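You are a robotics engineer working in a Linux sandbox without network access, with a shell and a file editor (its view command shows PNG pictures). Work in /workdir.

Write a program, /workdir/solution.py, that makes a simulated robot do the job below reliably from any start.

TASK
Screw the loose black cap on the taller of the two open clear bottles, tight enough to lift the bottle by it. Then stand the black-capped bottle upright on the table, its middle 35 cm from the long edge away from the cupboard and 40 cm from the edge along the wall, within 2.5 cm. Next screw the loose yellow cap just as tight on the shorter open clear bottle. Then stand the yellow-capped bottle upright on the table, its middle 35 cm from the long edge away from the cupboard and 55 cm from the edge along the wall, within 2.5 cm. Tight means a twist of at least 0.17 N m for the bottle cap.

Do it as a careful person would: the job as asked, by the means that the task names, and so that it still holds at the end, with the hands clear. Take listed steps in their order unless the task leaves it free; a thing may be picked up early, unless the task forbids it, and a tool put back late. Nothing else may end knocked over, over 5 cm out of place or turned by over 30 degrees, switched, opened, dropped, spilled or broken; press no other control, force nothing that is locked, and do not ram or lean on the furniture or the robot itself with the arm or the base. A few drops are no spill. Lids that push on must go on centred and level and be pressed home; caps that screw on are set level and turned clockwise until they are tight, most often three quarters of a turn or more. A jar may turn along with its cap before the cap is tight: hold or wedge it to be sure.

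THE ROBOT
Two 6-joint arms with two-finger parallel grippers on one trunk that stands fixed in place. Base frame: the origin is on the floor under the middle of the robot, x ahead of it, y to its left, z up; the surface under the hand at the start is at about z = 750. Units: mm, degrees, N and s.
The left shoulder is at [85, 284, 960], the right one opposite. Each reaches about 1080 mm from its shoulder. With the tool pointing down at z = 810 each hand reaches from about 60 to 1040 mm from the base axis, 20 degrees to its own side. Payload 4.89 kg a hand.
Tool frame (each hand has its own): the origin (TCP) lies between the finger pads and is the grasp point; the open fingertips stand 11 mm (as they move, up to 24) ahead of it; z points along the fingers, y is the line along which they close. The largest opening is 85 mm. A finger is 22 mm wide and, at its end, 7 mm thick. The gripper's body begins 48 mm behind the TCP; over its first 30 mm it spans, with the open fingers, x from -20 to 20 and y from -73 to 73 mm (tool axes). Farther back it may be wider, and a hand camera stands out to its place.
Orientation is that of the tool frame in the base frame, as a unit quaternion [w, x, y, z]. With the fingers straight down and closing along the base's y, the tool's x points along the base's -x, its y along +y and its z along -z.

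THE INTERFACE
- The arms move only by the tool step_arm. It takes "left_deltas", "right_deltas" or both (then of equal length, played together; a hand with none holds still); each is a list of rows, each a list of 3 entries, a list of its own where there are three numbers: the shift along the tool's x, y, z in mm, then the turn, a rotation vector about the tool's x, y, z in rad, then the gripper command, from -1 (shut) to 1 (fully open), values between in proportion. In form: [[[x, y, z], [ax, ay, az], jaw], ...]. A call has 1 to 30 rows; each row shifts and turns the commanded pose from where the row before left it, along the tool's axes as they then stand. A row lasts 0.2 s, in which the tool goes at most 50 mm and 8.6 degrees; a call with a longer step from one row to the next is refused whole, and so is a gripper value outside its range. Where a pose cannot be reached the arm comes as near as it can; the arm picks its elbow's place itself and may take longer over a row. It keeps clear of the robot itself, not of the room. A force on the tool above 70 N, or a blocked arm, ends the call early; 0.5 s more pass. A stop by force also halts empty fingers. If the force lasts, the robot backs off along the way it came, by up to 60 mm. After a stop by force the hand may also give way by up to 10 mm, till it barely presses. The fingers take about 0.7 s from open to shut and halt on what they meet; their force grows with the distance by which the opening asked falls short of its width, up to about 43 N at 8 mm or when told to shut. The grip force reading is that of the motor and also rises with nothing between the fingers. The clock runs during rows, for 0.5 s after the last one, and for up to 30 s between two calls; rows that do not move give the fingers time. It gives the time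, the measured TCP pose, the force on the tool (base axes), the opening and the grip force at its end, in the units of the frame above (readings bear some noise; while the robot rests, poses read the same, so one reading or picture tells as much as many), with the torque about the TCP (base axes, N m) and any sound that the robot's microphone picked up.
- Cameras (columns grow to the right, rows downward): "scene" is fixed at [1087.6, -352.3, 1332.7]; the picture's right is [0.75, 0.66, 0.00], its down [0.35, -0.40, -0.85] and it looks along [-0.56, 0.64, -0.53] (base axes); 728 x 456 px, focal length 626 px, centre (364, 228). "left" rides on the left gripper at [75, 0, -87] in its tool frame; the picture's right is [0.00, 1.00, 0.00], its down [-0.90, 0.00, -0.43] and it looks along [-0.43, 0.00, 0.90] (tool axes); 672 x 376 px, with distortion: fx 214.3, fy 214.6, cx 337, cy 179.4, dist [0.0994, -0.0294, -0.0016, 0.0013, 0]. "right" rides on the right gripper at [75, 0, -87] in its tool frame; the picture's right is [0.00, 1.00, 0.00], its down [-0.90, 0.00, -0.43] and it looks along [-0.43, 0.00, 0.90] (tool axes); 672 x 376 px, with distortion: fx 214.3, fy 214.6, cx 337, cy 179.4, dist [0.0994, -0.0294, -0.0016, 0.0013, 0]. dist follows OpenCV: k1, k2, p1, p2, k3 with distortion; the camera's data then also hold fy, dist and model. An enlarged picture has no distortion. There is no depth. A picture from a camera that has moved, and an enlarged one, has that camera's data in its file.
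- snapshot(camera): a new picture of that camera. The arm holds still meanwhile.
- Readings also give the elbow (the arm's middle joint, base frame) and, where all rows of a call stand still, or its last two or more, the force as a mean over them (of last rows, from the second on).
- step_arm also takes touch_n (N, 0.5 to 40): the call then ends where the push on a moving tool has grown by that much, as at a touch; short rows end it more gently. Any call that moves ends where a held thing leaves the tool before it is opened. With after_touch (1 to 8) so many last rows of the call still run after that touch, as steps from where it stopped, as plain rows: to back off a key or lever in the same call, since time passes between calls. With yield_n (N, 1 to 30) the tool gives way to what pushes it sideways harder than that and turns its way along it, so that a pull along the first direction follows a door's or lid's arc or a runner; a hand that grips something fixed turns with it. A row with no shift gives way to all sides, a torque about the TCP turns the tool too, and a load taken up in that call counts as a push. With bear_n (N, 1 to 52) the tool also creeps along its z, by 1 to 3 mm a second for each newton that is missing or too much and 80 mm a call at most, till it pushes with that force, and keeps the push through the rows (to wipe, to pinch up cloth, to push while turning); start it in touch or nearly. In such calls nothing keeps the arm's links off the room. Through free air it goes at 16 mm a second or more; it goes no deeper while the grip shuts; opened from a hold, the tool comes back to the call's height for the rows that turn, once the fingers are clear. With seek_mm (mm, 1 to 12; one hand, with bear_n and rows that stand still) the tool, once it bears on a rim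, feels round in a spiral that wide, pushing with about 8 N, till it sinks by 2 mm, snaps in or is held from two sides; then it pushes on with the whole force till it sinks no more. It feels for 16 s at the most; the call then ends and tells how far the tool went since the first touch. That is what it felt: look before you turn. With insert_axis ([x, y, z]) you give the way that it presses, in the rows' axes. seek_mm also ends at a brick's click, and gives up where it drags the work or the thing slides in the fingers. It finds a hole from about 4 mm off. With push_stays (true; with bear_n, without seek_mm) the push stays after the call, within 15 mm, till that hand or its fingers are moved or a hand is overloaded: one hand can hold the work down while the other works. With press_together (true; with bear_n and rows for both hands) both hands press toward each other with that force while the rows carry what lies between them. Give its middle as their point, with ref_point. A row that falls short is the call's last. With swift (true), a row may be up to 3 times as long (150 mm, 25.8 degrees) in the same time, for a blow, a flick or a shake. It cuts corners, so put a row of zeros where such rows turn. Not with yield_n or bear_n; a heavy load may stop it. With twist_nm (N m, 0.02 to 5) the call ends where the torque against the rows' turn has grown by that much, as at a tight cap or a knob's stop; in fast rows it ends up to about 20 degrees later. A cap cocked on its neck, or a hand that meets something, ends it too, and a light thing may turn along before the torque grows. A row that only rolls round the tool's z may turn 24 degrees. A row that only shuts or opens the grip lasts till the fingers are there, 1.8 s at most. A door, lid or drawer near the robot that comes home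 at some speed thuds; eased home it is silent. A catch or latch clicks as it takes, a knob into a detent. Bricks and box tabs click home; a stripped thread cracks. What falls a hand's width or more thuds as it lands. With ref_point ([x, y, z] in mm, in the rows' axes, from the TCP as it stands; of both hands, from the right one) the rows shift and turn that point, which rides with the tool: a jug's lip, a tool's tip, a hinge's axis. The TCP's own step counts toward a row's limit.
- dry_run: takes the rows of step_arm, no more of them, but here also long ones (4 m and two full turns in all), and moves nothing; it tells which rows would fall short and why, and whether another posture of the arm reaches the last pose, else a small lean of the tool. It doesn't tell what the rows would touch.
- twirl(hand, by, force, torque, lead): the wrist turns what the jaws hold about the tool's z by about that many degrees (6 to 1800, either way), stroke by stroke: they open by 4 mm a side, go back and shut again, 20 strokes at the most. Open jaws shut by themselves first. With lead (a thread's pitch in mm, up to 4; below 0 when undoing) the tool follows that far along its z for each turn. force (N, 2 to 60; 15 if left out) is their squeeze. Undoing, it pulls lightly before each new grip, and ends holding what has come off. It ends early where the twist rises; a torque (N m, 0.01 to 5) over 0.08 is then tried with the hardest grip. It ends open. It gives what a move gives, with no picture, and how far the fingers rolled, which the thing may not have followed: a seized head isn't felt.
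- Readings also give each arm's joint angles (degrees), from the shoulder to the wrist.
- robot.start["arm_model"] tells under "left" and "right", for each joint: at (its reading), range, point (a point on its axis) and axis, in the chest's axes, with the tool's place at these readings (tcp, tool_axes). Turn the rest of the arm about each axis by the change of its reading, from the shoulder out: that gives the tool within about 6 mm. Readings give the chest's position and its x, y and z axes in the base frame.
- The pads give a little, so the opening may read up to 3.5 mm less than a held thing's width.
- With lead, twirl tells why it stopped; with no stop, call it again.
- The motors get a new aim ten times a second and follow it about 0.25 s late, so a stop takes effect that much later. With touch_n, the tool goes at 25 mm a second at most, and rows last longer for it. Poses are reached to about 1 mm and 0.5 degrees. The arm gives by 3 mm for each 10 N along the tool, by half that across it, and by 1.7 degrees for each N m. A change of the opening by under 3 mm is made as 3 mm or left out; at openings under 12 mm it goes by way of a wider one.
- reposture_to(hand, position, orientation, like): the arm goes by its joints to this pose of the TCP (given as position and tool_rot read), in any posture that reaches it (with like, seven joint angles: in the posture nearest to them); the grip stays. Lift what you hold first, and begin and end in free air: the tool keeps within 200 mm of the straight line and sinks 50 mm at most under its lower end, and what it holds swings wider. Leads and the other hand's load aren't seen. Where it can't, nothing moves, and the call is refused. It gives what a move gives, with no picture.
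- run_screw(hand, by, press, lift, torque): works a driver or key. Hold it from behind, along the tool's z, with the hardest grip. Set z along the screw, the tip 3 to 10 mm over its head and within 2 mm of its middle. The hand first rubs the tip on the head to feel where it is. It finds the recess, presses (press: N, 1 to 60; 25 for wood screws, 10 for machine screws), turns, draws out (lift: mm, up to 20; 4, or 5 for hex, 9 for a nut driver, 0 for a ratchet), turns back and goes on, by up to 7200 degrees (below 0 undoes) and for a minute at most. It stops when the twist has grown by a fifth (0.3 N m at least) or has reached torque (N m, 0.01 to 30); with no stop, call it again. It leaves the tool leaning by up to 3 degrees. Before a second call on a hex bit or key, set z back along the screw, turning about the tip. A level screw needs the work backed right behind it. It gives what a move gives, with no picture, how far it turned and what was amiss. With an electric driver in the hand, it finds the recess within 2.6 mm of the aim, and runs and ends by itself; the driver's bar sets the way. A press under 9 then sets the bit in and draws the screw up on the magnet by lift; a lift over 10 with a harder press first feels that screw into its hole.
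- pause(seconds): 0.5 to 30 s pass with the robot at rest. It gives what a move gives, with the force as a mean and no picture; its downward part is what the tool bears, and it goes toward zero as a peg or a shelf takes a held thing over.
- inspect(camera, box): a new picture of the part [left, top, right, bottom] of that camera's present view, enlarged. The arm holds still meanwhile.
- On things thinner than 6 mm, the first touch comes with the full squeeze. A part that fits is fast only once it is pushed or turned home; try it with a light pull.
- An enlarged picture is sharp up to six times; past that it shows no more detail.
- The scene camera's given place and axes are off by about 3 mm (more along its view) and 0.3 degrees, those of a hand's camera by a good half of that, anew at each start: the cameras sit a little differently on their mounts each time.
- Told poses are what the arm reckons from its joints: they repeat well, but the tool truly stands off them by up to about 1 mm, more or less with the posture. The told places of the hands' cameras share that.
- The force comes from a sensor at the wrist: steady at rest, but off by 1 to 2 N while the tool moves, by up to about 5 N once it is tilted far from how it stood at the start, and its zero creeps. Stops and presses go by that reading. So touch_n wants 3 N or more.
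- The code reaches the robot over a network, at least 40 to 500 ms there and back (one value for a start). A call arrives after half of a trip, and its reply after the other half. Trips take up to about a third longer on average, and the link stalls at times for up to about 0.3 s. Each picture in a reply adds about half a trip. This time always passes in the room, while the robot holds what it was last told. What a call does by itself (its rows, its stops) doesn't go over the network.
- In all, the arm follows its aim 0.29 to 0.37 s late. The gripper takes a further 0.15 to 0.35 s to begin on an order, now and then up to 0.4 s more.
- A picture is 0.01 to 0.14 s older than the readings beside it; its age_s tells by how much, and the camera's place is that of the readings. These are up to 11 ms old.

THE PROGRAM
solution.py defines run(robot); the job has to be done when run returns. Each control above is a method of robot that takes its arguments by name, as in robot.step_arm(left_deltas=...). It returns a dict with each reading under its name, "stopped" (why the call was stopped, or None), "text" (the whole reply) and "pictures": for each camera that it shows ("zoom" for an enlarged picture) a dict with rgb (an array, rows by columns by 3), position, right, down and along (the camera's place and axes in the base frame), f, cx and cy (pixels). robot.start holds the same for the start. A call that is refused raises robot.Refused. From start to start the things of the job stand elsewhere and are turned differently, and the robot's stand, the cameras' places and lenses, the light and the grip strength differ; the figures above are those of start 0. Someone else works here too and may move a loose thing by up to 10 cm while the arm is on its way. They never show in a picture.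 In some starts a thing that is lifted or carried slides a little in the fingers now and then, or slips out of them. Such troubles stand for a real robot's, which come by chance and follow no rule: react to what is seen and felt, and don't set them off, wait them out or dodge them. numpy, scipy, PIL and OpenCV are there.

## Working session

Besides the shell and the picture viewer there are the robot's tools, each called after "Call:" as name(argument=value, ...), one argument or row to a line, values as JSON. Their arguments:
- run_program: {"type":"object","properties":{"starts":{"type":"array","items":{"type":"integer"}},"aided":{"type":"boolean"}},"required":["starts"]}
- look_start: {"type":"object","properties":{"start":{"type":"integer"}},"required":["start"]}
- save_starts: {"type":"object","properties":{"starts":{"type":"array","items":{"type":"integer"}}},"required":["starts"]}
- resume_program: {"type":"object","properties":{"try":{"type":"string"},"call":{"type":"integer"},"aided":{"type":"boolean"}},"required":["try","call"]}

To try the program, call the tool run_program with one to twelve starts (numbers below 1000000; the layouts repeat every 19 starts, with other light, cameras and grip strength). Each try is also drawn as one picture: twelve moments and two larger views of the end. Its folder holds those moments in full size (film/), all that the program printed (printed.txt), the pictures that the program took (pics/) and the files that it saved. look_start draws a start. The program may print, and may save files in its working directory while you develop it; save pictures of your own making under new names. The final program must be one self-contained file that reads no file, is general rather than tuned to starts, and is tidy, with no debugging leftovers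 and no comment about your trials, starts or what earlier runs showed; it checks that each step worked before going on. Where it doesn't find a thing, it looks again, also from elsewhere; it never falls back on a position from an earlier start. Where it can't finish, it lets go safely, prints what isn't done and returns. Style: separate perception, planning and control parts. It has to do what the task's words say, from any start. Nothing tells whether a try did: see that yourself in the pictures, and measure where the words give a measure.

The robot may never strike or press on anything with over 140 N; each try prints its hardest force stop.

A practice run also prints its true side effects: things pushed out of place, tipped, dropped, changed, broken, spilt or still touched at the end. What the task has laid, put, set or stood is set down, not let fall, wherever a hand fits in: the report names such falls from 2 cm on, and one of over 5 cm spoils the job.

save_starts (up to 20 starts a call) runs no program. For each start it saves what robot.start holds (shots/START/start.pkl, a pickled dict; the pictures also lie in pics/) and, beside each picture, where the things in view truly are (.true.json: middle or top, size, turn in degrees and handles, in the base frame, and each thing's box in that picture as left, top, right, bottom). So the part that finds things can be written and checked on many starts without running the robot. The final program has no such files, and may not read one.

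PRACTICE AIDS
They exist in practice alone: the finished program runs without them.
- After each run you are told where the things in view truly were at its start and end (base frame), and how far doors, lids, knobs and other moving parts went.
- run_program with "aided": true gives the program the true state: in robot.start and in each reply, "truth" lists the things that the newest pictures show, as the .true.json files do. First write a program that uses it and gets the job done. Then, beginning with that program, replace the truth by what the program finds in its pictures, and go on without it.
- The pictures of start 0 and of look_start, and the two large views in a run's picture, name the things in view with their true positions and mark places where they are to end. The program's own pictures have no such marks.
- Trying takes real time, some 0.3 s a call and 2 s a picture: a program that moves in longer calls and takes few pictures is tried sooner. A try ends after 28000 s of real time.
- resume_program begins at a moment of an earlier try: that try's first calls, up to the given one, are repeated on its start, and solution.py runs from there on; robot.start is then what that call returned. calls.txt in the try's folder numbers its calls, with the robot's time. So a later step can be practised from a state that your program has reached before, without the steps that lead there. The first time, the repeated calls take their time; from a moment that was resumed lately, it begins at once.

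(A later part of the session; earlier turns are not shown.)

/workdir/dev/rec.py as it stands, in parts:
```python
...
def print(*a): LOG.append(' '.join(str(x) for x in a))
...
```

Call:
run_program(
  starts=[705086,343182,683887,603814,274230,299903,257684,108500,119803,268195],
  aided=false,
)

```text
start 705086: the program ran to its end; ended at 907 s after 565 calls; force stops 0; side effects: none; picture: runs/025_start705086/film.png
truly, at the start (base frame, mm): large travel bottle middle [818.0, 153.0, 803.0], turned 143.0 degrees; table top top [1050.0, 25.0, 750.0], turned 0.0 degrees; small travel bottle middle [840.0, -41.0, 785.0], turned -89.0 degrees; bottle cap middle [700.0, 280.0, 758.0], turned 0.0 degrees; bottle cap middle [700.0, 110.0, 758.0], turned 0.0 degrees; bottle cap middle [950.0, -280.0, 831.0], turned -85.0 degrees; jar lid middle [940.0, -150.0, 779.0], turned 0.0 degrees; travel jar middle [940.0, -150.0, 766.0], turned 0.0 degrees
truly, at the end (base frame, mm): large travel bottle middle [930.0, 252.0, 803.0], turned 144.0 degrees; table top top [1050.0, 25.0, 750.0], turned 0.0 degrees; small travel bottle middle [932.0, 103.0, 785.0], turned -91.0 degrees; bottle cap middle [932.0, 103.0, 816.0], turned 49.0 degrees; bottle cap middle [950.0, -280.0, 831.0], turned -85.0 degrees
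truly, parts that move: white spray button slides from 0 (shut) to 5 (open) mm: -0 at the start, -0 to -0 on the way, -0 at the end; blue spray button slides from 0 (shut) to 5 (open) mm: -0 at the start, -0 to -0 on the way, -0 at the end
Looking again: the held thing slipped out.
The black cap is tight.
The taller bottle stands at its place.
Looking again: the held thing slipped out.
Looking again: the held thing slipped out.
The yellow cap is tight.
The shorter bottle stands at its place.
The job is done.

start 343182: the program ran to its end; ended at 689 s after 401 calls; force stops 0; side effects: none; picture: runs/025_start343182/film.png
truly, at the start (base frame, mm): large travel bottle middle [883.0, 234.0, 803.0], turned 157.0 degrees; table top top [1050.0, 25.0, 750.0], turned 0.0 degrees; small travel bottle middle [877.0, 51.0, 785.0], turned -147.0 degrees; bottle cap middle [700.0, 280.0, 758.0], turned 0.0 degrees; bottle cap middle [700.0, 110.0, 758.0], turned 0.0 degrees
truly, at the end (base frame, mm): large travel bottle middle [934.0, 251.0, 803.0], turned 156.0 degrees; table top top [1050.0, 25.0, 750.0], turned 0.0 degrees; small travel bottle middle [932.0, 102.0, 785.0], turned -151.0 degrees; bottle cap middle [932.0, 102.0, 816.0], turned 29.0 degrees; bottle cap middle [950.0, -280.0, 831.0], turned -85.0 degrees
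truly, parts that move: white spray button slides from 0 (shut) to 5 (open) mm: -0 at the start, -0 to -0 on the way, -0 at the end; blue spray button slides from 0 (shut) to 5 (open) mm: -0 at the start, -0 to -0 on the way, -0 at the end; soap pump slides from 0 (shut) to 11 (open) mm: -0 at the start, -0 to -0 on the way, -0 at the end; pump swivel turns from 0 (shut) to 360 (open) degrees: 0 at the start, 0 to 0 on the way, 0 at the end
The black cap is tight.
The taller bottle stands at its place.
The yellow cap is tight.
The shorter bottle stands at its place.
The job is done.

start 683887: the program ran to its end; ended at 565 s after 379 calls; force stops 0; side effects: none; picture: runs/025_start683887/film.png
truly, at the start (base frame, mm): large travel bottle middle [754.0, 178.0, 803.0], turned -127.0 degrees; table top top [950.0, -25.0, 750.0], turned 0.0 degrees; small travel bottle middle [803.0, -40.0, 785.0], turned -16.0 degrees; bottle cap middle [600.0, 230.0, 758.0], turned 0.0 degrees; bottle cap middle [600.0, 60.0, 758.0], turned 0.0 degrees; jar lid middle [840.0, -200.0, 779.0], turned 0.0 degrees; bottle cap middle [850.0, -330.0, 831.0], turned -85.0 degrees; travel jar middle [840.0, -200.0, 766.0], turned 0.0 degrees; white spray button middle [949.0, 446.0, 859.0], slid to -0.0 (shut 0.0, open 5.0); spray hood middle [949.0, 446.0, 856.0], turned -25.0 degrees; medium travel bottle middle [850.0, -330.0, 793.0], turned -85.0 degrees; spray top middle [949.0, 446.0, 803.0], turned -25.0 degrees; slim spray bottle middle [949.0, 446.0, 795.0], turned -25.0 degrees
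truly, at the end (base frame, mm): large travel bottle middle [834.0, 200.0, 803.0], turned -128.0 degrees; table top top [950.0, -25.0, 750.0], turned 0.0 degrees; small travel bottle middle [833.0, 51.0, 785.0], turned -14.0 degrees; bottle cap middle [833.0, 51.0, 816.0], turned 27.0 degrees; bottle cap middle [850.0, -330.0, 831.0], turned -85.0 degrees; bottle cap middle [834.0, 200.0, 851.0], turned 26.0 degrees; jar lid middle [840.0, -200.0, 779.0], turned 0.0 degrees; medium travel bottle middle [850.0, -330.0, 793.0], turned -85.0 degrees; travel jar middle [840.0, -200.0, 766.0], turned 0.0 degrees; bottle cap middle [940.0, -335.0, 831.0], turned -95.0 degrees; kitchen scale tare button middle [804.0, -565.0, 769.0], slid to -0.0 (shut 0.0, open 2.0); medium travel bottle middle [940.0, -335.0, 793.0], turned -95.0 degrees
truly, parts that move: white spray button slides from 0 (shut) to 5 (open) mm: -0 at the start, -0 to -0 on the way, -0 at the end; kitchen scale tare button slides from 0 (shut) to 2 (open) mm: -0 at the start, -0 to -0 on the way, -0 at the end; blue spray button slides from 0 (shut) to 5 (open) mm: -0 at the start, -0 to -0 on the way, -0 at the end; pump swivel turns from 0 (shut) to 360 (open) degrees: 0 at the start, 0 to 0 on the way, 0 at the end; soap pump slides from 0 (shut) to 11 (open) mm: -0 at the start, -0 to -0 on the way, -0 at the end
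The black cap is tight.
The taller bottle stands at its place.
The yellow cap is tight.
The shorter bottle stands at its place.
The job is done.

start 603814: the program ran to its end; ended at 779 s after 442 calls; force stops 0; side effects: none; picture: runs/025_start603814/film.png
truly, at the start (base frame, mm): large travel bottle middle [802.0, 95.0, 803.0], turned 162.0 degrees; table top top [1000.0, -25.0, 750.0], turned 0.0 degrees; small travel bottle middle [734.0, -80.0, 785.0], turned 2.0 degrees; bottle cap middle [650.0, 230.0, 758.0], turned 0.0 degrees; bottle cap middle [650.0, 60.0, 758.0], turned 0.0 degrees
truly, at the end (base frame, mm): large travel bottle middle [883.0, 203.0, 803.0], turned 161.0 degrees; table top top [1000.0, -25.0, 750.0], turned 0.0 degrees; small travel bottle middle [882.0, 52.0, 785.0], turned 1.0 degrees; bottle cap middle [882.0, 52.0, 816.0], turned 96.0 degrees; bottle cap middle [883.0, 203.0, 851.0], turned 0.0 degrees; jar lid middle [890.0, -200.0, 779.0], turned 0.0 degrees; bottle cap middle [900.0, -330.0, 831.0], turned -85.0 degrees; travel jar middle [890.0, -200.0, 766.0], turned 0.0 degrees; medium travel bottle middle [900.0, -330.0, 793.0], turned -85.0 degrees
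truly, parts that move: white spray button slides from 0 (shut) to 5 (open) mm: -0 at the start, -0 to -0 on the way, -0 at the end; blue spray button slides from 0 (shut) to 5 (open) mm: -0 at the start, -0 to -0 on the way, -0 at the end; soap pump slides from 0 (shut) to 11 (open) mm: -0 at the start, -0 to -0 on the way, -0 at the end
Looking again: the held thing slipped out.
The black cap is tight.
The taller bottle stands at its place.
The yellow cap is tight.
The shorter bottle stands at its place.
The job is done.

start 274230: the program ran to its end; ended at 673 s after 429 calls; force stops 0; side effects: none; picture: runs/025_start274230/film.png
truly, at the start (base frame, mm): large travel bottle middle [701.0, 175.0, 803.0], turned 23.0 degrees; table top top [1000.0, -25.0, 750.0], turned 0.0 degrees; small travel bottle middle [829.0, -73.0, 785.0], turned 151.0 degrees; bottle cap middle [650.0, 230.0, 758.0], turned 0.0 degrees; bottle cap middle [650.0, 60.0, 758.0], turned 0.0 degrees; jar lid middle [890.0, -200.0, 779.0], turned 0.0 degrees; travel jar middle [890.0, -200.0, 766.0], turned 0.0 degrees; bottle cap middle [900.0, -330.0, 831.0], turned -85.0 degrees; medium travel bottle middle [900.0, -330.0, 793.0], turned -85.0 degrees
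truly, at the end (base frame, mm): large travel bottle middle [882.0, 210.0, 803.0], turned 23.0 degrees; table top top [1000.0, -25.0, 750.0], turned 0.0 degrees; small travel bottle middle [882.0, 58.0, 785.0], turned 142.0 degrees; bottle cap middle [882.0, 58.0, 816.0], turned 21.0 degrees; bottle cap middle [900.0, -330.0, 831.0], turned -85.0 degrees; bottle cap middle [882.0, 210.0, 851.0], turned 46.0 degrees; jar lid middle [890.0, -200.0, 779.0], turned 0.0 degrees; medium travel bottle middle [900.0, -330.0, 793.0], turned -85.0 degrees; travel jar middle [890.0, -200.0, 766.0], turned 0.0 degrees
truly, parts that move: white spray button slides from 0 (shut) to 5 (open) mm: -0 at the start, -0 to -0 on the way, -0 at the end; blue spray button slides from 0 (shut) to 5 (open) mm: -0 at the start, -0 to -0 on the way, -0 at the end; pump swivel turns from 0 (shut) to 360 (open) degrees: 0 at the start, 0 to 0 on the way, 0 at the end; soap pump slides from 0 (shut) to 11 (open) mm: -0 at the start, -0 to -0 on the way, -0 at the end
The black cap is tight.
The taller bottle stands at its place.
The yellow cap is tight.
The shorter bottle stands at its place.
The job is done.

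start 299903: the program ran to its end; ended at 820 s after 572 calls; force stops 0; side effects: none; picture: runs/025_start299903/film.png
truly, at the start (base frame, mm): large travel bottle middle [771.0, 157.0, 803.0], turned 30.0 degrees; table top top [1000.0, -25.0, 750.0], turned 0.0 degrees; small travel bottle middle [793.0, -16.0, 785.0], turned -172.0 degrees; bottle cap middle [650.0, 60.0, 758.0], turned 0.0 degrees; jar lid middle [890.0, -200.0, 779.0], turned 0.0 degrees; bottle cap middle [900.0, -330.0, 831.0], turned -85.0 degrees; travel jar middle [890.0, -200.0, 766.0], turned 0.0 degrees; bottle cap middle [650.0, 230.0, 758.0], turned 0.0 degrees; medium travel bottle middle [900.0, -330.0, 793.0], turned -85.0 degrees; white spray button middle [999.0, 446.0, 859.0], slid to -0.0 (shut 0.0, open 5.0); spray hood middle [999.0, 446.0, 856.0], turned -25.0 degrees; spray top middle [999.0, 446.0, 803.0], turned -25.0 degrees; bottle cap middle [990.0, -335.0, 831.0], turned -95.0 degrees
truly, at the end (base frame, mm): large travel bottle middle [883.0, 204.0, 803.0], turned 29.0 degrees; table top top [1000.0, -25.0, 750.0], turned 0.0 degrees; small travel bottle middle [881.0, 54.0, 785.0], turned -171.0 degrees; bottle cap middle [881.0, 54.0, 816.0], turned 172.0 degrees; bottle cap middle [883.0, 204.0, 851.0], turned 36.0 degrees; bottle cap middle [900.0, -330.0, 831.0], turned -85.0 degrees; jar lid middle [890.0, -200.0, 779.0], turned 0.0 degrees; medium travel bottle middle [900.0, -330.0, 793.0], turned -85.0 degrees; travel jar middle [890.0, -200.0, 766.0], turned 0.0 degrees
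truly, parts that move: white spray button slides from 0 (shut) to 5 (open) mm: -0 at the start, -0 to -0 on the way, -0 at the end; blue spray button slides from 0 (shut) to 5 (open) mm: -0 at the start, -0 to -0 on the way, -0 at the end; soap pump slides from 0 (shut) to 11 (open) mm: -0 at the start, -0 to -0 on the way, -0 at the end
The black cap is tight.
The taller bottle stands at its place.
Looking again: the held thing slipped out.
Looking again: the held thing slipped out.
The yellow cap is tight.
The shorter bottle stands at its place.
The job is done.

start 257684: the program ran to its end; ended at 1144 s after 651 calls; force stops 0; side effects: none; picture: runs/025_start257684/film.png
truly, at the start (base frame, mm): large travel bottle middle [754.0, 182.0, 803.0], turned 132.0 degrees; table top top [1000.0, -25.0, 750.0], turned 0.0 degrees; small travel bottle middle [810.0, 1.0, 785.0], turned 111.0 degrees; bottle cap middle [650.0, 60.0, 758.0], turned 0.0 degrees; bottle cap middle [650.0, 230.0, 758.0], turned 0.0 degrees; jar lid middle [890.0, -200.0, 779.0], turned 0.0 degrees; bottle cap middle [900.0, -330.0, 831.0], turned -85.0 degrees; travel jar middle [890.0, -200.0, 766.0], turned 0.0 degrees; medium travel bottle middle [900.0, -330.0, 793.0], turned -85.0 degrees
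truly, at the end (base frame, mm): large travel bottle middle [885.0, 200.0, 803.0], turned 132.0 degrees; table top top [1000.0, -25.0, 750.0], turned 0.0 degrees; small travel bottle middle [885.0, 52.0, 785.0], turned 112.0 degrees; bottle cap middle [885.0, 52.0, 816.0], turned -119.0 degrees; bottle cap middle [885.0, 200.0, 851.0], turned 7.0 degrees; jar lid middle [890.0, -200.0, 779.0], turned 0.0 degrees; bottle cap middle [900.0, -330.0, 831.0], turned -85.0 degrees; travel jar middle [890.0, -200.0, 766.0], turned 0.0 degrees; medium travel bottle middle [900.0, -330.0, 793.0], turned -85.0 degrees
truly, parts that move: white spray button slides from 0 (shut) to 5 (open) mm: -0 at the start, -0 to -0 on the way, -0 at the end; blue spray button slides from 0 (shut) to 5 (open) mm: -0 at the start, -0 to -0 on the way, -0 at the end; pump swivel turns from 0 (shut) to 360 (open) degrees: 0 at the start, 0 to 0 on the way, 0 at the end; soap pump slides from 0 (shut) to 11 (open) mm: -0 at the start, -0 to -0 on the way, -0 at the end
Looking again: the held thing slipped out.
Looking again: the held thing slipped out.
The black cap is tight.
The taller bottle stands at its place.
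Looking again: the held thing slipped out.
Looking again: the held thing slipped out.
The yellow cap is tight.
The shorter bottle stands at its place.
The job is done.

start 108500: the program ran to its end; ended at 691 s after 393 calls; force stops 0; side effects: none; picture: runs/025_start108500/film.png
truly, at the start (base frame, mm): large travel bottle middle [750.0, 165.0, 803.0], turned 47.0 degrees; table top top [1000.0, -25.0, 750.0], turned 0.0 degrees; small travel bottle middle [788.0, 32.0, 785.0], turned 103.0 degrees; bottle cap middle [650.0, 230.0, 758.0], turned 0.0 degrees; bottle cap middle [650.0, 60.0, 758.0], turned 0.0 degrees; jar lid middle [890.0, -200.0, 779.0], turned 0.0 degrees; travel jar middle [890.0, -200.0, 766.0], turned 0.0 degrees; bottle cap middle [900.0, -330.0, 831.0], turned -85.0 degrees; medium travel bottle middle [900.0, -330.0, 793.0], turned -85.0 degrees
truly, at the end (base frame, mm): large travel bottle middle [882.0, 199.0, 803.0], turned 45.0 degrees; table top top [1000.0, -25.0, 750.0], turned 0.0 degrees; small travel bottle middle [884.0, 50.0, 785.0], turned 103.0 degrees; bottle cap middle [884.0, 50.0, 816.0], turned 46.0 degrees; bottle cap middle [900.0, -330.0, 831.0], turned -85.0 degrees; bottle cap middle [882.0, 199.0, 851.0], turned 30.0 degrees; jar lid middle [890.0, -200.0, 779.0], turned 0.0 degrees; medium travel bottle middle [900.0, -330.0, 793.0], turned -85.0 degrees; travel jar middle [890.0, -200.0, 766.0], turned 0.0 degrees
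truly, parts that move: white spray button slides from 0 (shut) to 5 (open) mm: -0 at the start, -0 to -0 on the way, -0 at the end; blue spray button slides from 0 (shut) to 5 (open) mm: -0 at the start, -0 to -0 on the way, -0 at the end
The black cap is tight.
The taller bottle stands at its place.
The yellow cap is tight.
The shorter bottle stands at its place.
The job is done.

start 119803: the program ran to its end; ended at 704 s after 393 calls; force stops 0; side effects: none; picture: runs/025_start119803/film.png
truly, at the start (base frame, mm): large travel bottle middle [828.0, 160.0, 803.0], turned 55.0 degrees; table top top [1050.0, -25.0, 750.0], turned 0.0 degrees; small travel bottle middle [789.0, -89.0, 785.0], turned 7.0 degrees; bottle cap middle [700.0, 230.0, 758.0], turned 0.0 degrees; bottle cap middle [700.0, 60.0, 758.0], turned 0.0 degrees
truly, at the end (base frame, mm): large travel bottle middle [934.0, 206.0, 803.0], turned 53.0 degrees; table top top [1050.0, -25.0, 750.0], turned 0.0 degrees; small travel bottle middle [933.0, 54.0, 785.0], turned 7.0 degrees; bottle cap middle [933.0, 54.0, 816.0], turned 26.0 degrees; bottle cap middle [934.0, 206.0, 851.0], turned 62.0 degrees; bottle cap middle [950.0, -330.0, 831.0], turned -85.0 degrees
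truly, parts that move: white spray button slides from 0 (shut) to 5 (open) mm: -0 at the start, -0 to -0 on the way, -0 at the end; blue spray button slides from 0 (shut) to 5 (open) mm: -0 at the start, -0 to -0 on the way, -0 at the end; soap pump slides from 0 (shut) to 11 (open) mm: -0 at the start, -0 to -0 on the way, -0 at the end
The black cap is tight.
The taller bottle stands at its place.
The yellow cap is tight.
The shorter bottle stands at its place.
The job is done.

start 268195: the program ran to its end; ended at 689 s after 391 calls; force stops 0; side effects: none; picture: runs/025_start268195/film.png
truly, at the start (base frame, mm): large travel bottle middle [750.0, 165.0, 803.0], turned 47.0 degrees; table top top [1000.0, -25.0, 750.0], turned 0.0 degrees; small travel bottle middle [788.0, 32.0, 785.0], turned 103.0 degrees; bottle cap middle [650.0, 60.0, 758.0], turned 0.0 degrees; bottle cap middle [650.0, 230.0, 758.0], turned 0.0 degrees; jar lid middle [890.0, -200.0, 779.0], turned 0.0 degrees; travel jar middle [890.0, -200.0, 766.0], turned 0.0 degrees; bottle cap middle [900.0, -330.0, 831.0], turned -85.0 degrees
truly, at the end (base frame, mm): large travel bottle middle [885.0, 203.0, 803.0], turned 44.0 degrees; table top top [1000.0, -25.0, 750.0], turned 0.0 degrees; small travel bottle middle [882.0, 55.0, 785.0], turned 103.0 degrees; bottle cap middle [882.0, 55.0, 816.0], turned 31.0 degrees; bottle cap middle [900.0, -330.0, 831.0], turned -85.0 degrees; bottle cap middle [885.0, 203.0, 851.0], turned 88.0 degrees; jar lid middle [890.0, -200.0, 779.0], turned 0.0 degrees; medium travel bottle middle [900.0, -330.0, 793.0], turned -85.0 degrees; travel jar middle [890.0, -200.0, 766.0], turned 0.0 degrees
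truly, parts that move: white spray button slides from 0 (shut) to 5 (open) mm: -0 at the start, -0 to -0 on the way, -0 at the end; blue spray button slides from 0 (shut) to 5 (open) mm: -0 at the start, -0 to -0 on the way, -0 at the end
The black cap is tight.
The taller bottle stands at its place.
The yellow cap is tight.
The shorter bottle stands at its place.
The job is done.
```

```bash
cd /workdir && md5sum solution.py && wc -l solution.py && ls runs | tail -12 && ls runs/025_start705086 runs/025_start343182 | head -40
```

```text
39b727d478c3a47bc187f6a11298f417  solution.py
1524 solution.py
024_start638056
024_start650693
025_start108500
025_start119803
025_start257684
025_start268195
025_start274230
025_start299903
025_start343182
025_start603814
025_start683887
025_start705086
runs/025_start343182:
calls.txt
film
film.png
pics
printed.txt
solution.py

runs/025_start705086:
calls.txt
film
film.png
pics
printed.txt
solution.py
```

View /workdir/runs/025_start705086/film.png

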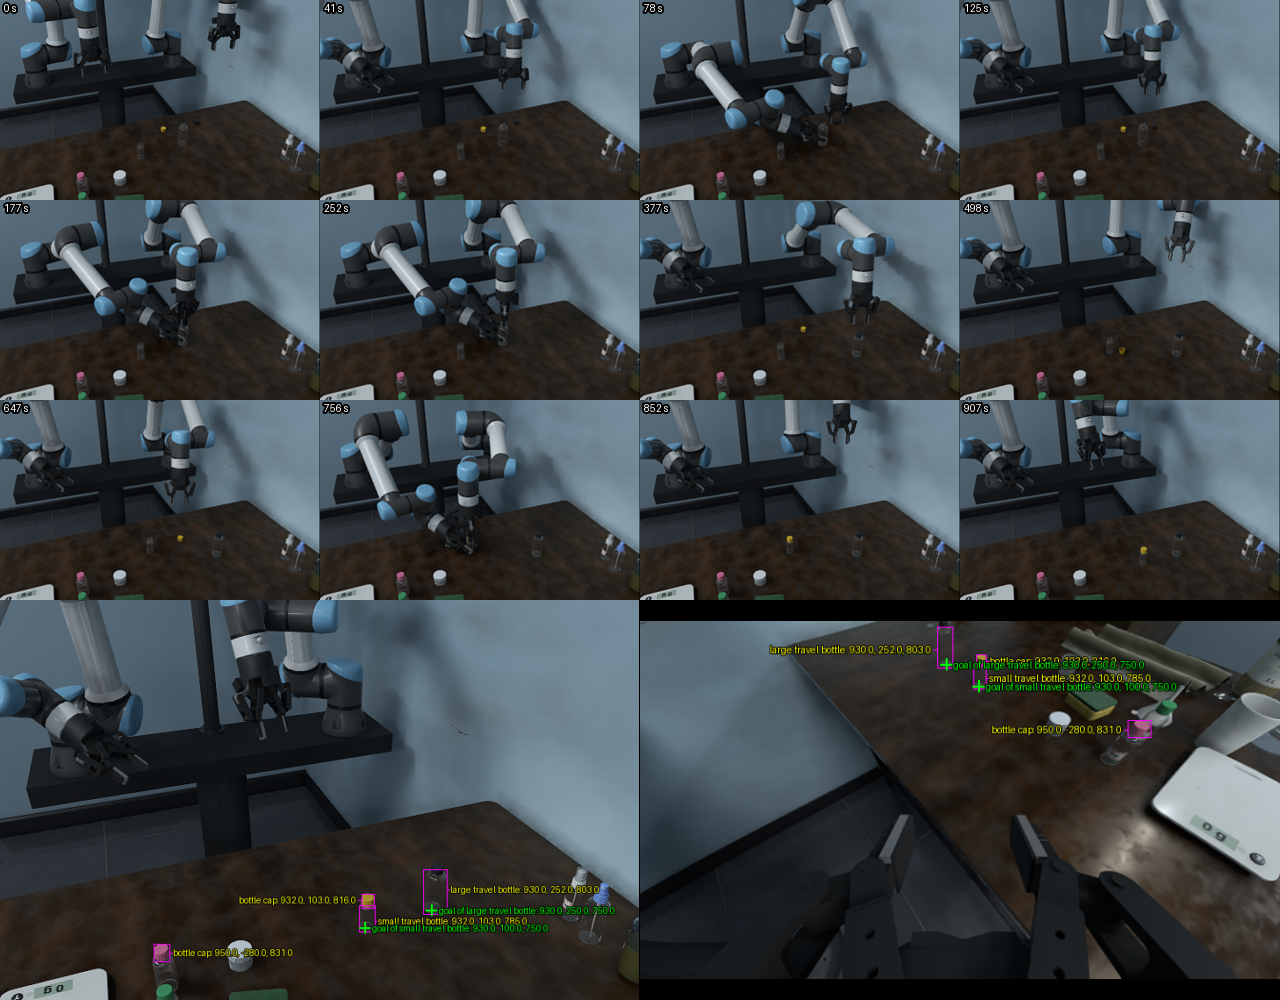

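View /workdir/runs/025_start343182/film.png

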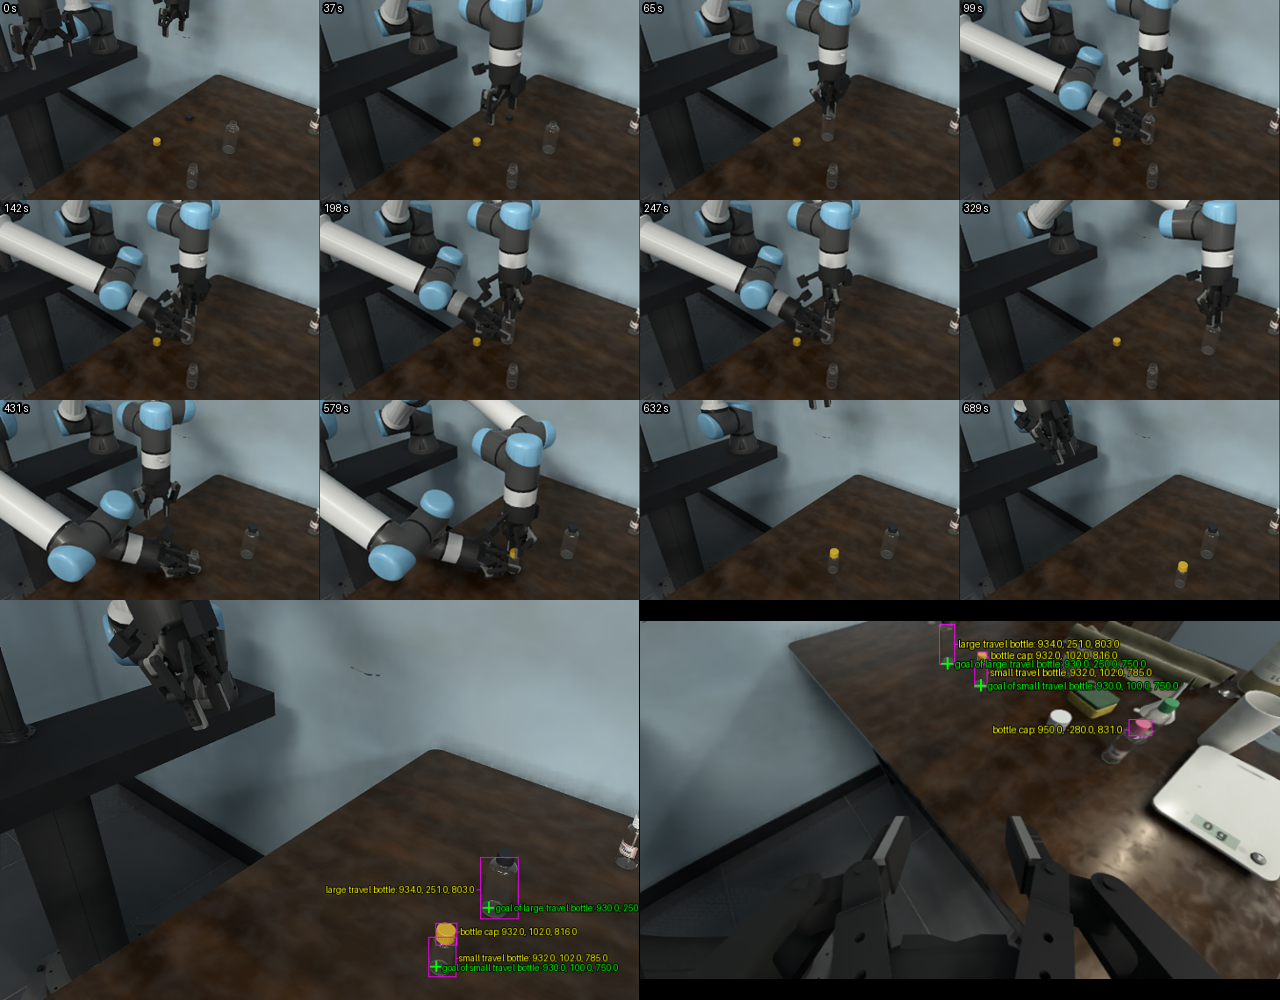

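```bash
cd /workdir && ls runs/025_start705086/film; for d in runs/024_* runs/025_*; do echo "== $d  $(md5sum < $d/solution.py | cut -c1-8)"; cat $d/printed.txt | cut -c1-200; done
```

```text
00_0s.png
01_41s.png
02_78s.png
03_125s.png
04_177s.png
05_252s.png
06_377s.png
07_498s.png
08_647s.png
09_756s.png
10_852s.png
11_907s.png
== runs/024_start127565  39b727d4
The black cap is tight.
The taller bottle stands at its place.
The yellow cap is tight.
The shorter bottle stands at its place.
The job is done.
== runs/024_start165067  39b727d4
The black cap is tight.
The taller bottle stands at its place.
The yellow cap is tight.
The shorter bottle stands at its place.
The job is done.
== runs/024_start234013  39b727d4
The black cap is tight.
The taller bottle stands at its place.
The yellow cap is tight.
The shorter bottle stands at its place.
The job is done.
== runs/024_start246701  39b727d4
The black cap is tight.
The taller bottle stands at its place.
The yellow cap is tight.
The shorter bottle stands at its place.
The job is done.
== runs/024_start257120  39b727d4
The black cap is tight.
The taller bottle stands at its place.
The yellow cap is tight.
The shorter bottle stands at its place.
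The job is done.
== runs/024_start419294  39b727d4
Looking again: the held thing slipped out.
The black cap is tight.
The taller bottle stands at its place.
The yellow cap is tight.
The shorter bottle stands at its place.
The job is done.
== runs/024_start431767  39b727d4
The black cap is tight.
The taller bottle stands at its place.
The yellow cap is tight.
The shorter bottle stands at its place.
The job is done.
== runs/024_start502832  39b727d4
The black cap is tight.
The taller bottle stands at its place.
The yellow cap is tight.
The shorter bottle stands at its place.
The job is done.
== runs/024_start638056  39b727d4
The black cap is tight.
The taller bottle stands at its place.
The yellow cap is tight.
The shorter bottle stands at its place.
The job is done.
== runs/024_start650693  39b727d4
The black cap is tight.
The taller bottle stands at its place.
The yellow cap is tight.
The shorter bottle stands at its place.
The job is done.
== runs/025_start108500  39b727d4
The black cap is tight.
The taller bottle stands at its place.
The yellow cap is tight.
The shorter bottle stands at its place.
The job is done.
== runs/025_start119803  39b727d4
The black cap is tight.
The taller bottle stands at its place.
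The yellow cap is tight.
The shorter bottle stands at its place.
The job is done.
== runs/025_start257684  39b727d4
Looking again: the held thing slipped out.
Looking again: the held thing slipped out.
The black cap is tight.
The taller bottle stands at its place.
Looking again: the held thing slipped out.
Looking again: the held thing slipped out.
The yellow cap is tight.
The shorter bottle stands at its place.
The job is done.
== runs/025_start268195  39b727d4
The black cap is tight.
The taller bottle stands at its place.
The yellow cap is tight.
The shorter bottle stands at its place.
The job is done.
== runs/025_start274230  39b727d4
The black cap is tight.
The taller bottle stands at its place.
The yellow cap is tight.
The shorter bottle stands at its place.
The job is done.
== runs/025_start299903  39b727d4
The black cap is tight.
The taller bottle stands at its place.
Looking again: the held thing slipped out.
Looking again: the held thing slipped out.
The yellow cap is tight.
The shorter bottle stands at its place.
The job is done.
== runs/025_start343182  39b727d4
The black cap is tight.
The taller bottle stands at its place.
The yellow cap is tight.
The shorter bottle stands at its place.
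The job is done.
== runs/025_start603814  39b727d4
Looking again: the held thing slipped out.
The black cap is tight.
The taller bottle stands at its place.
The yellow cap is tight.
The shorter bottle stands at its place.
The job is done.
== runs/025_start683887  39b727d4
The black cap is tight.
The taller bottle stands at its place.
The yellow cap is tight.
The shorter bottle stands at its place.
The job is done.
== runs/025_start705086  39b727d4
Looking again: the held thing slipped out.
The black cap is tight.
The taller bottle stands at its place.
Looking again: the held thing slipped out.
Looking again: the held thing slipped out.
The yellow cap is tight.
The shorter bottle stands at its place.
The job is done.
```

```bash
cd /workdir && python3 - <<'E'
from PIL import Image
import numpy as np, glob
fs=sorted(glob.glob('runs/025_start705086/film/*.png'))
print(fs)
fs2=sorted(glob.glob('runs/025_start705086/pics/*scene*.png'))
print(fs2[-3:])
im=Image.open('runs/025_start705086/film.png').convert('RGB').crop((340,850,480,950)).resize((980,700),Image.LANCZOS)
a=(np.clip(np.asarray(im)/255.*2.6,0,1)**0.8*255).astype('uint8')
Image.fromarray(a).save('dev/end705086.png')
E
```

```text
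['runs/025_start705086/film/00_0s.png', 'runs/025_start705086/film/01_41s.png', 'runs/025_start705086/film/02_78s.png', 'runs/025_start705086/film/03_125s.png', 'runs/025_start705086/film/04_177s.png', 'runs/025_start705086/film/05_252s.png', 'runs/025_start705086/film/06_377s.png', 'runs/025_start705086/film/07_498s.png', 'runs/025_start705086/film/08_647s.png', 'runs/025_start705086/film/09_756s.png', 'runs/025_start705086/film/10_852s.png', 'runs/025_start705086/film/11_907s.png']
['runs/025_start705086/pics/385_scene.png', 'runs/025_start705086/pics/574_scene.png', 'runs/025_start705086/pics/607_scene.png']
```

```bash
cd /workdir && python3 - <<'E'
from PIL import Image
import numpy as np
im=Image.open('runs/025_start705086/film/11_907s.png').convert('RGB')
print(im.size)
w,h=im.size
c=im.crop((int(w*0.52),int(h*0.62),int(w*0.75),int(h*0.88)))
c=c.resize((c.width*6,c.height*6),Image.LANCZOS)
a=(np.clip(np.asarray(c)/255.*2.6,0,1)**0.8*255).astype('uint8')
Image.fromarray(a).save('dev/end705086.png')
E
```

```text
(640, 400)
```

View /workdir/dev/end705086.png

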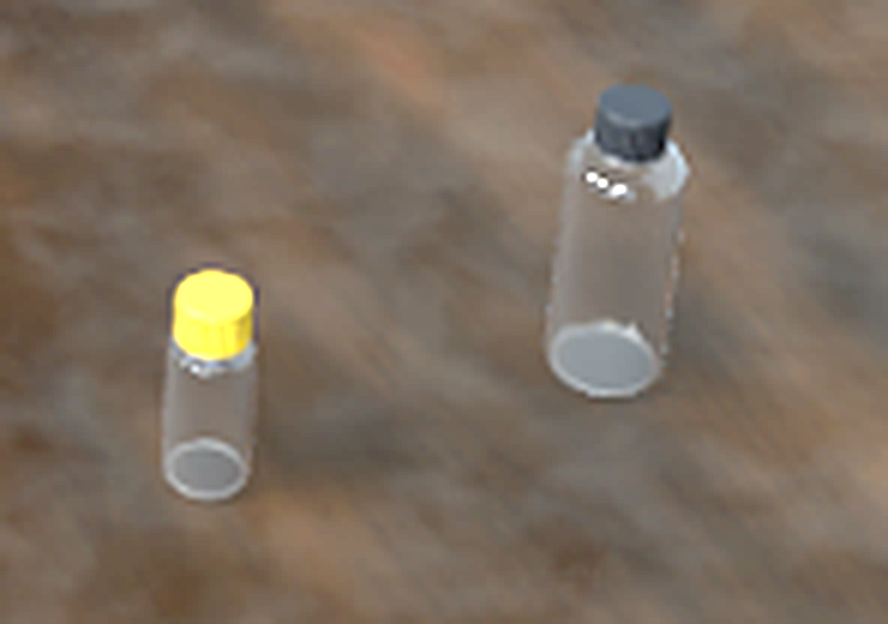

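View /workdir/runs/025_start257684/film.png

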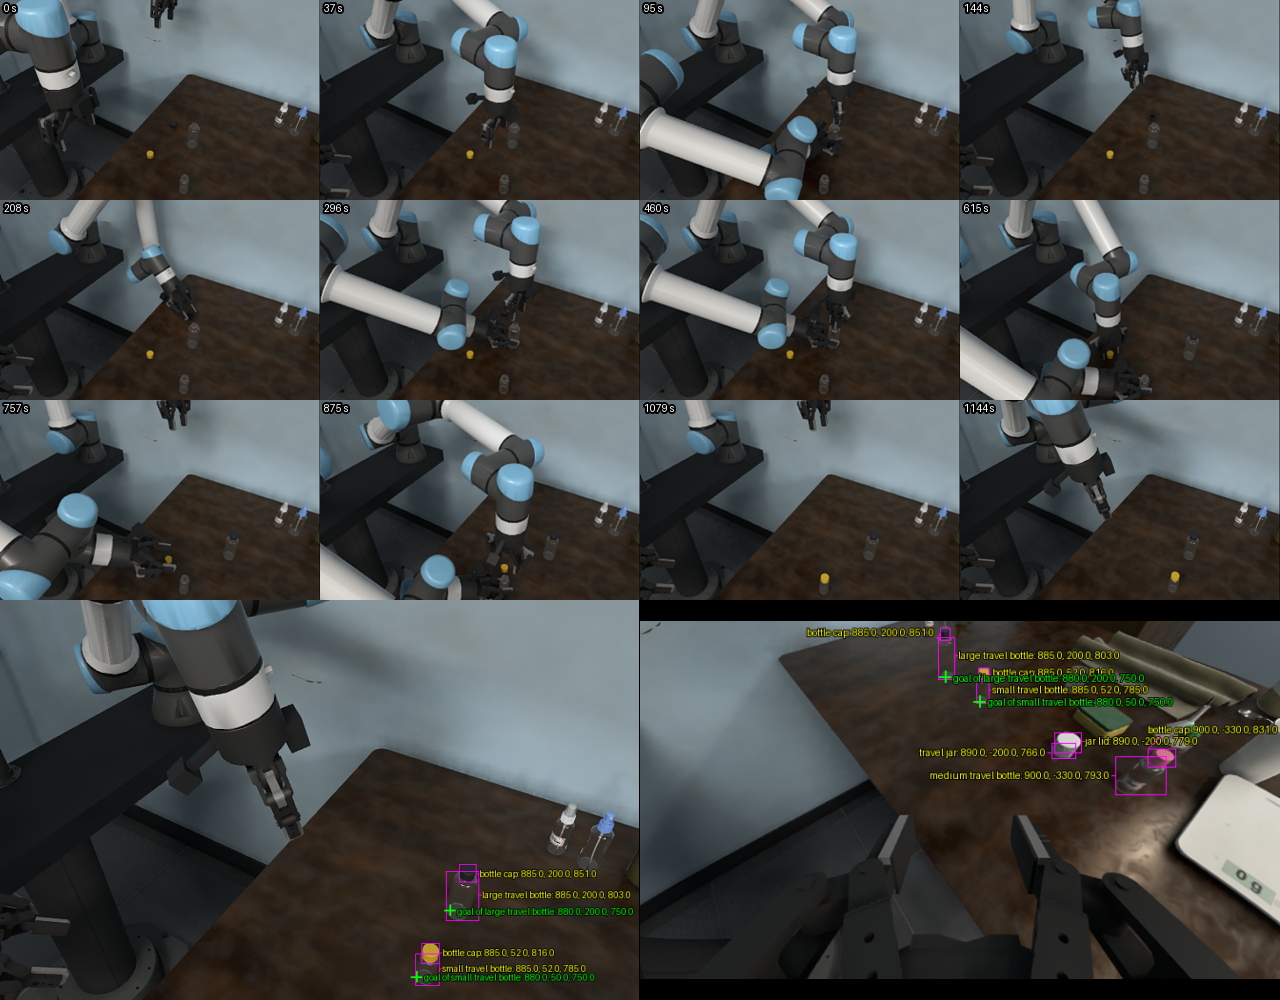

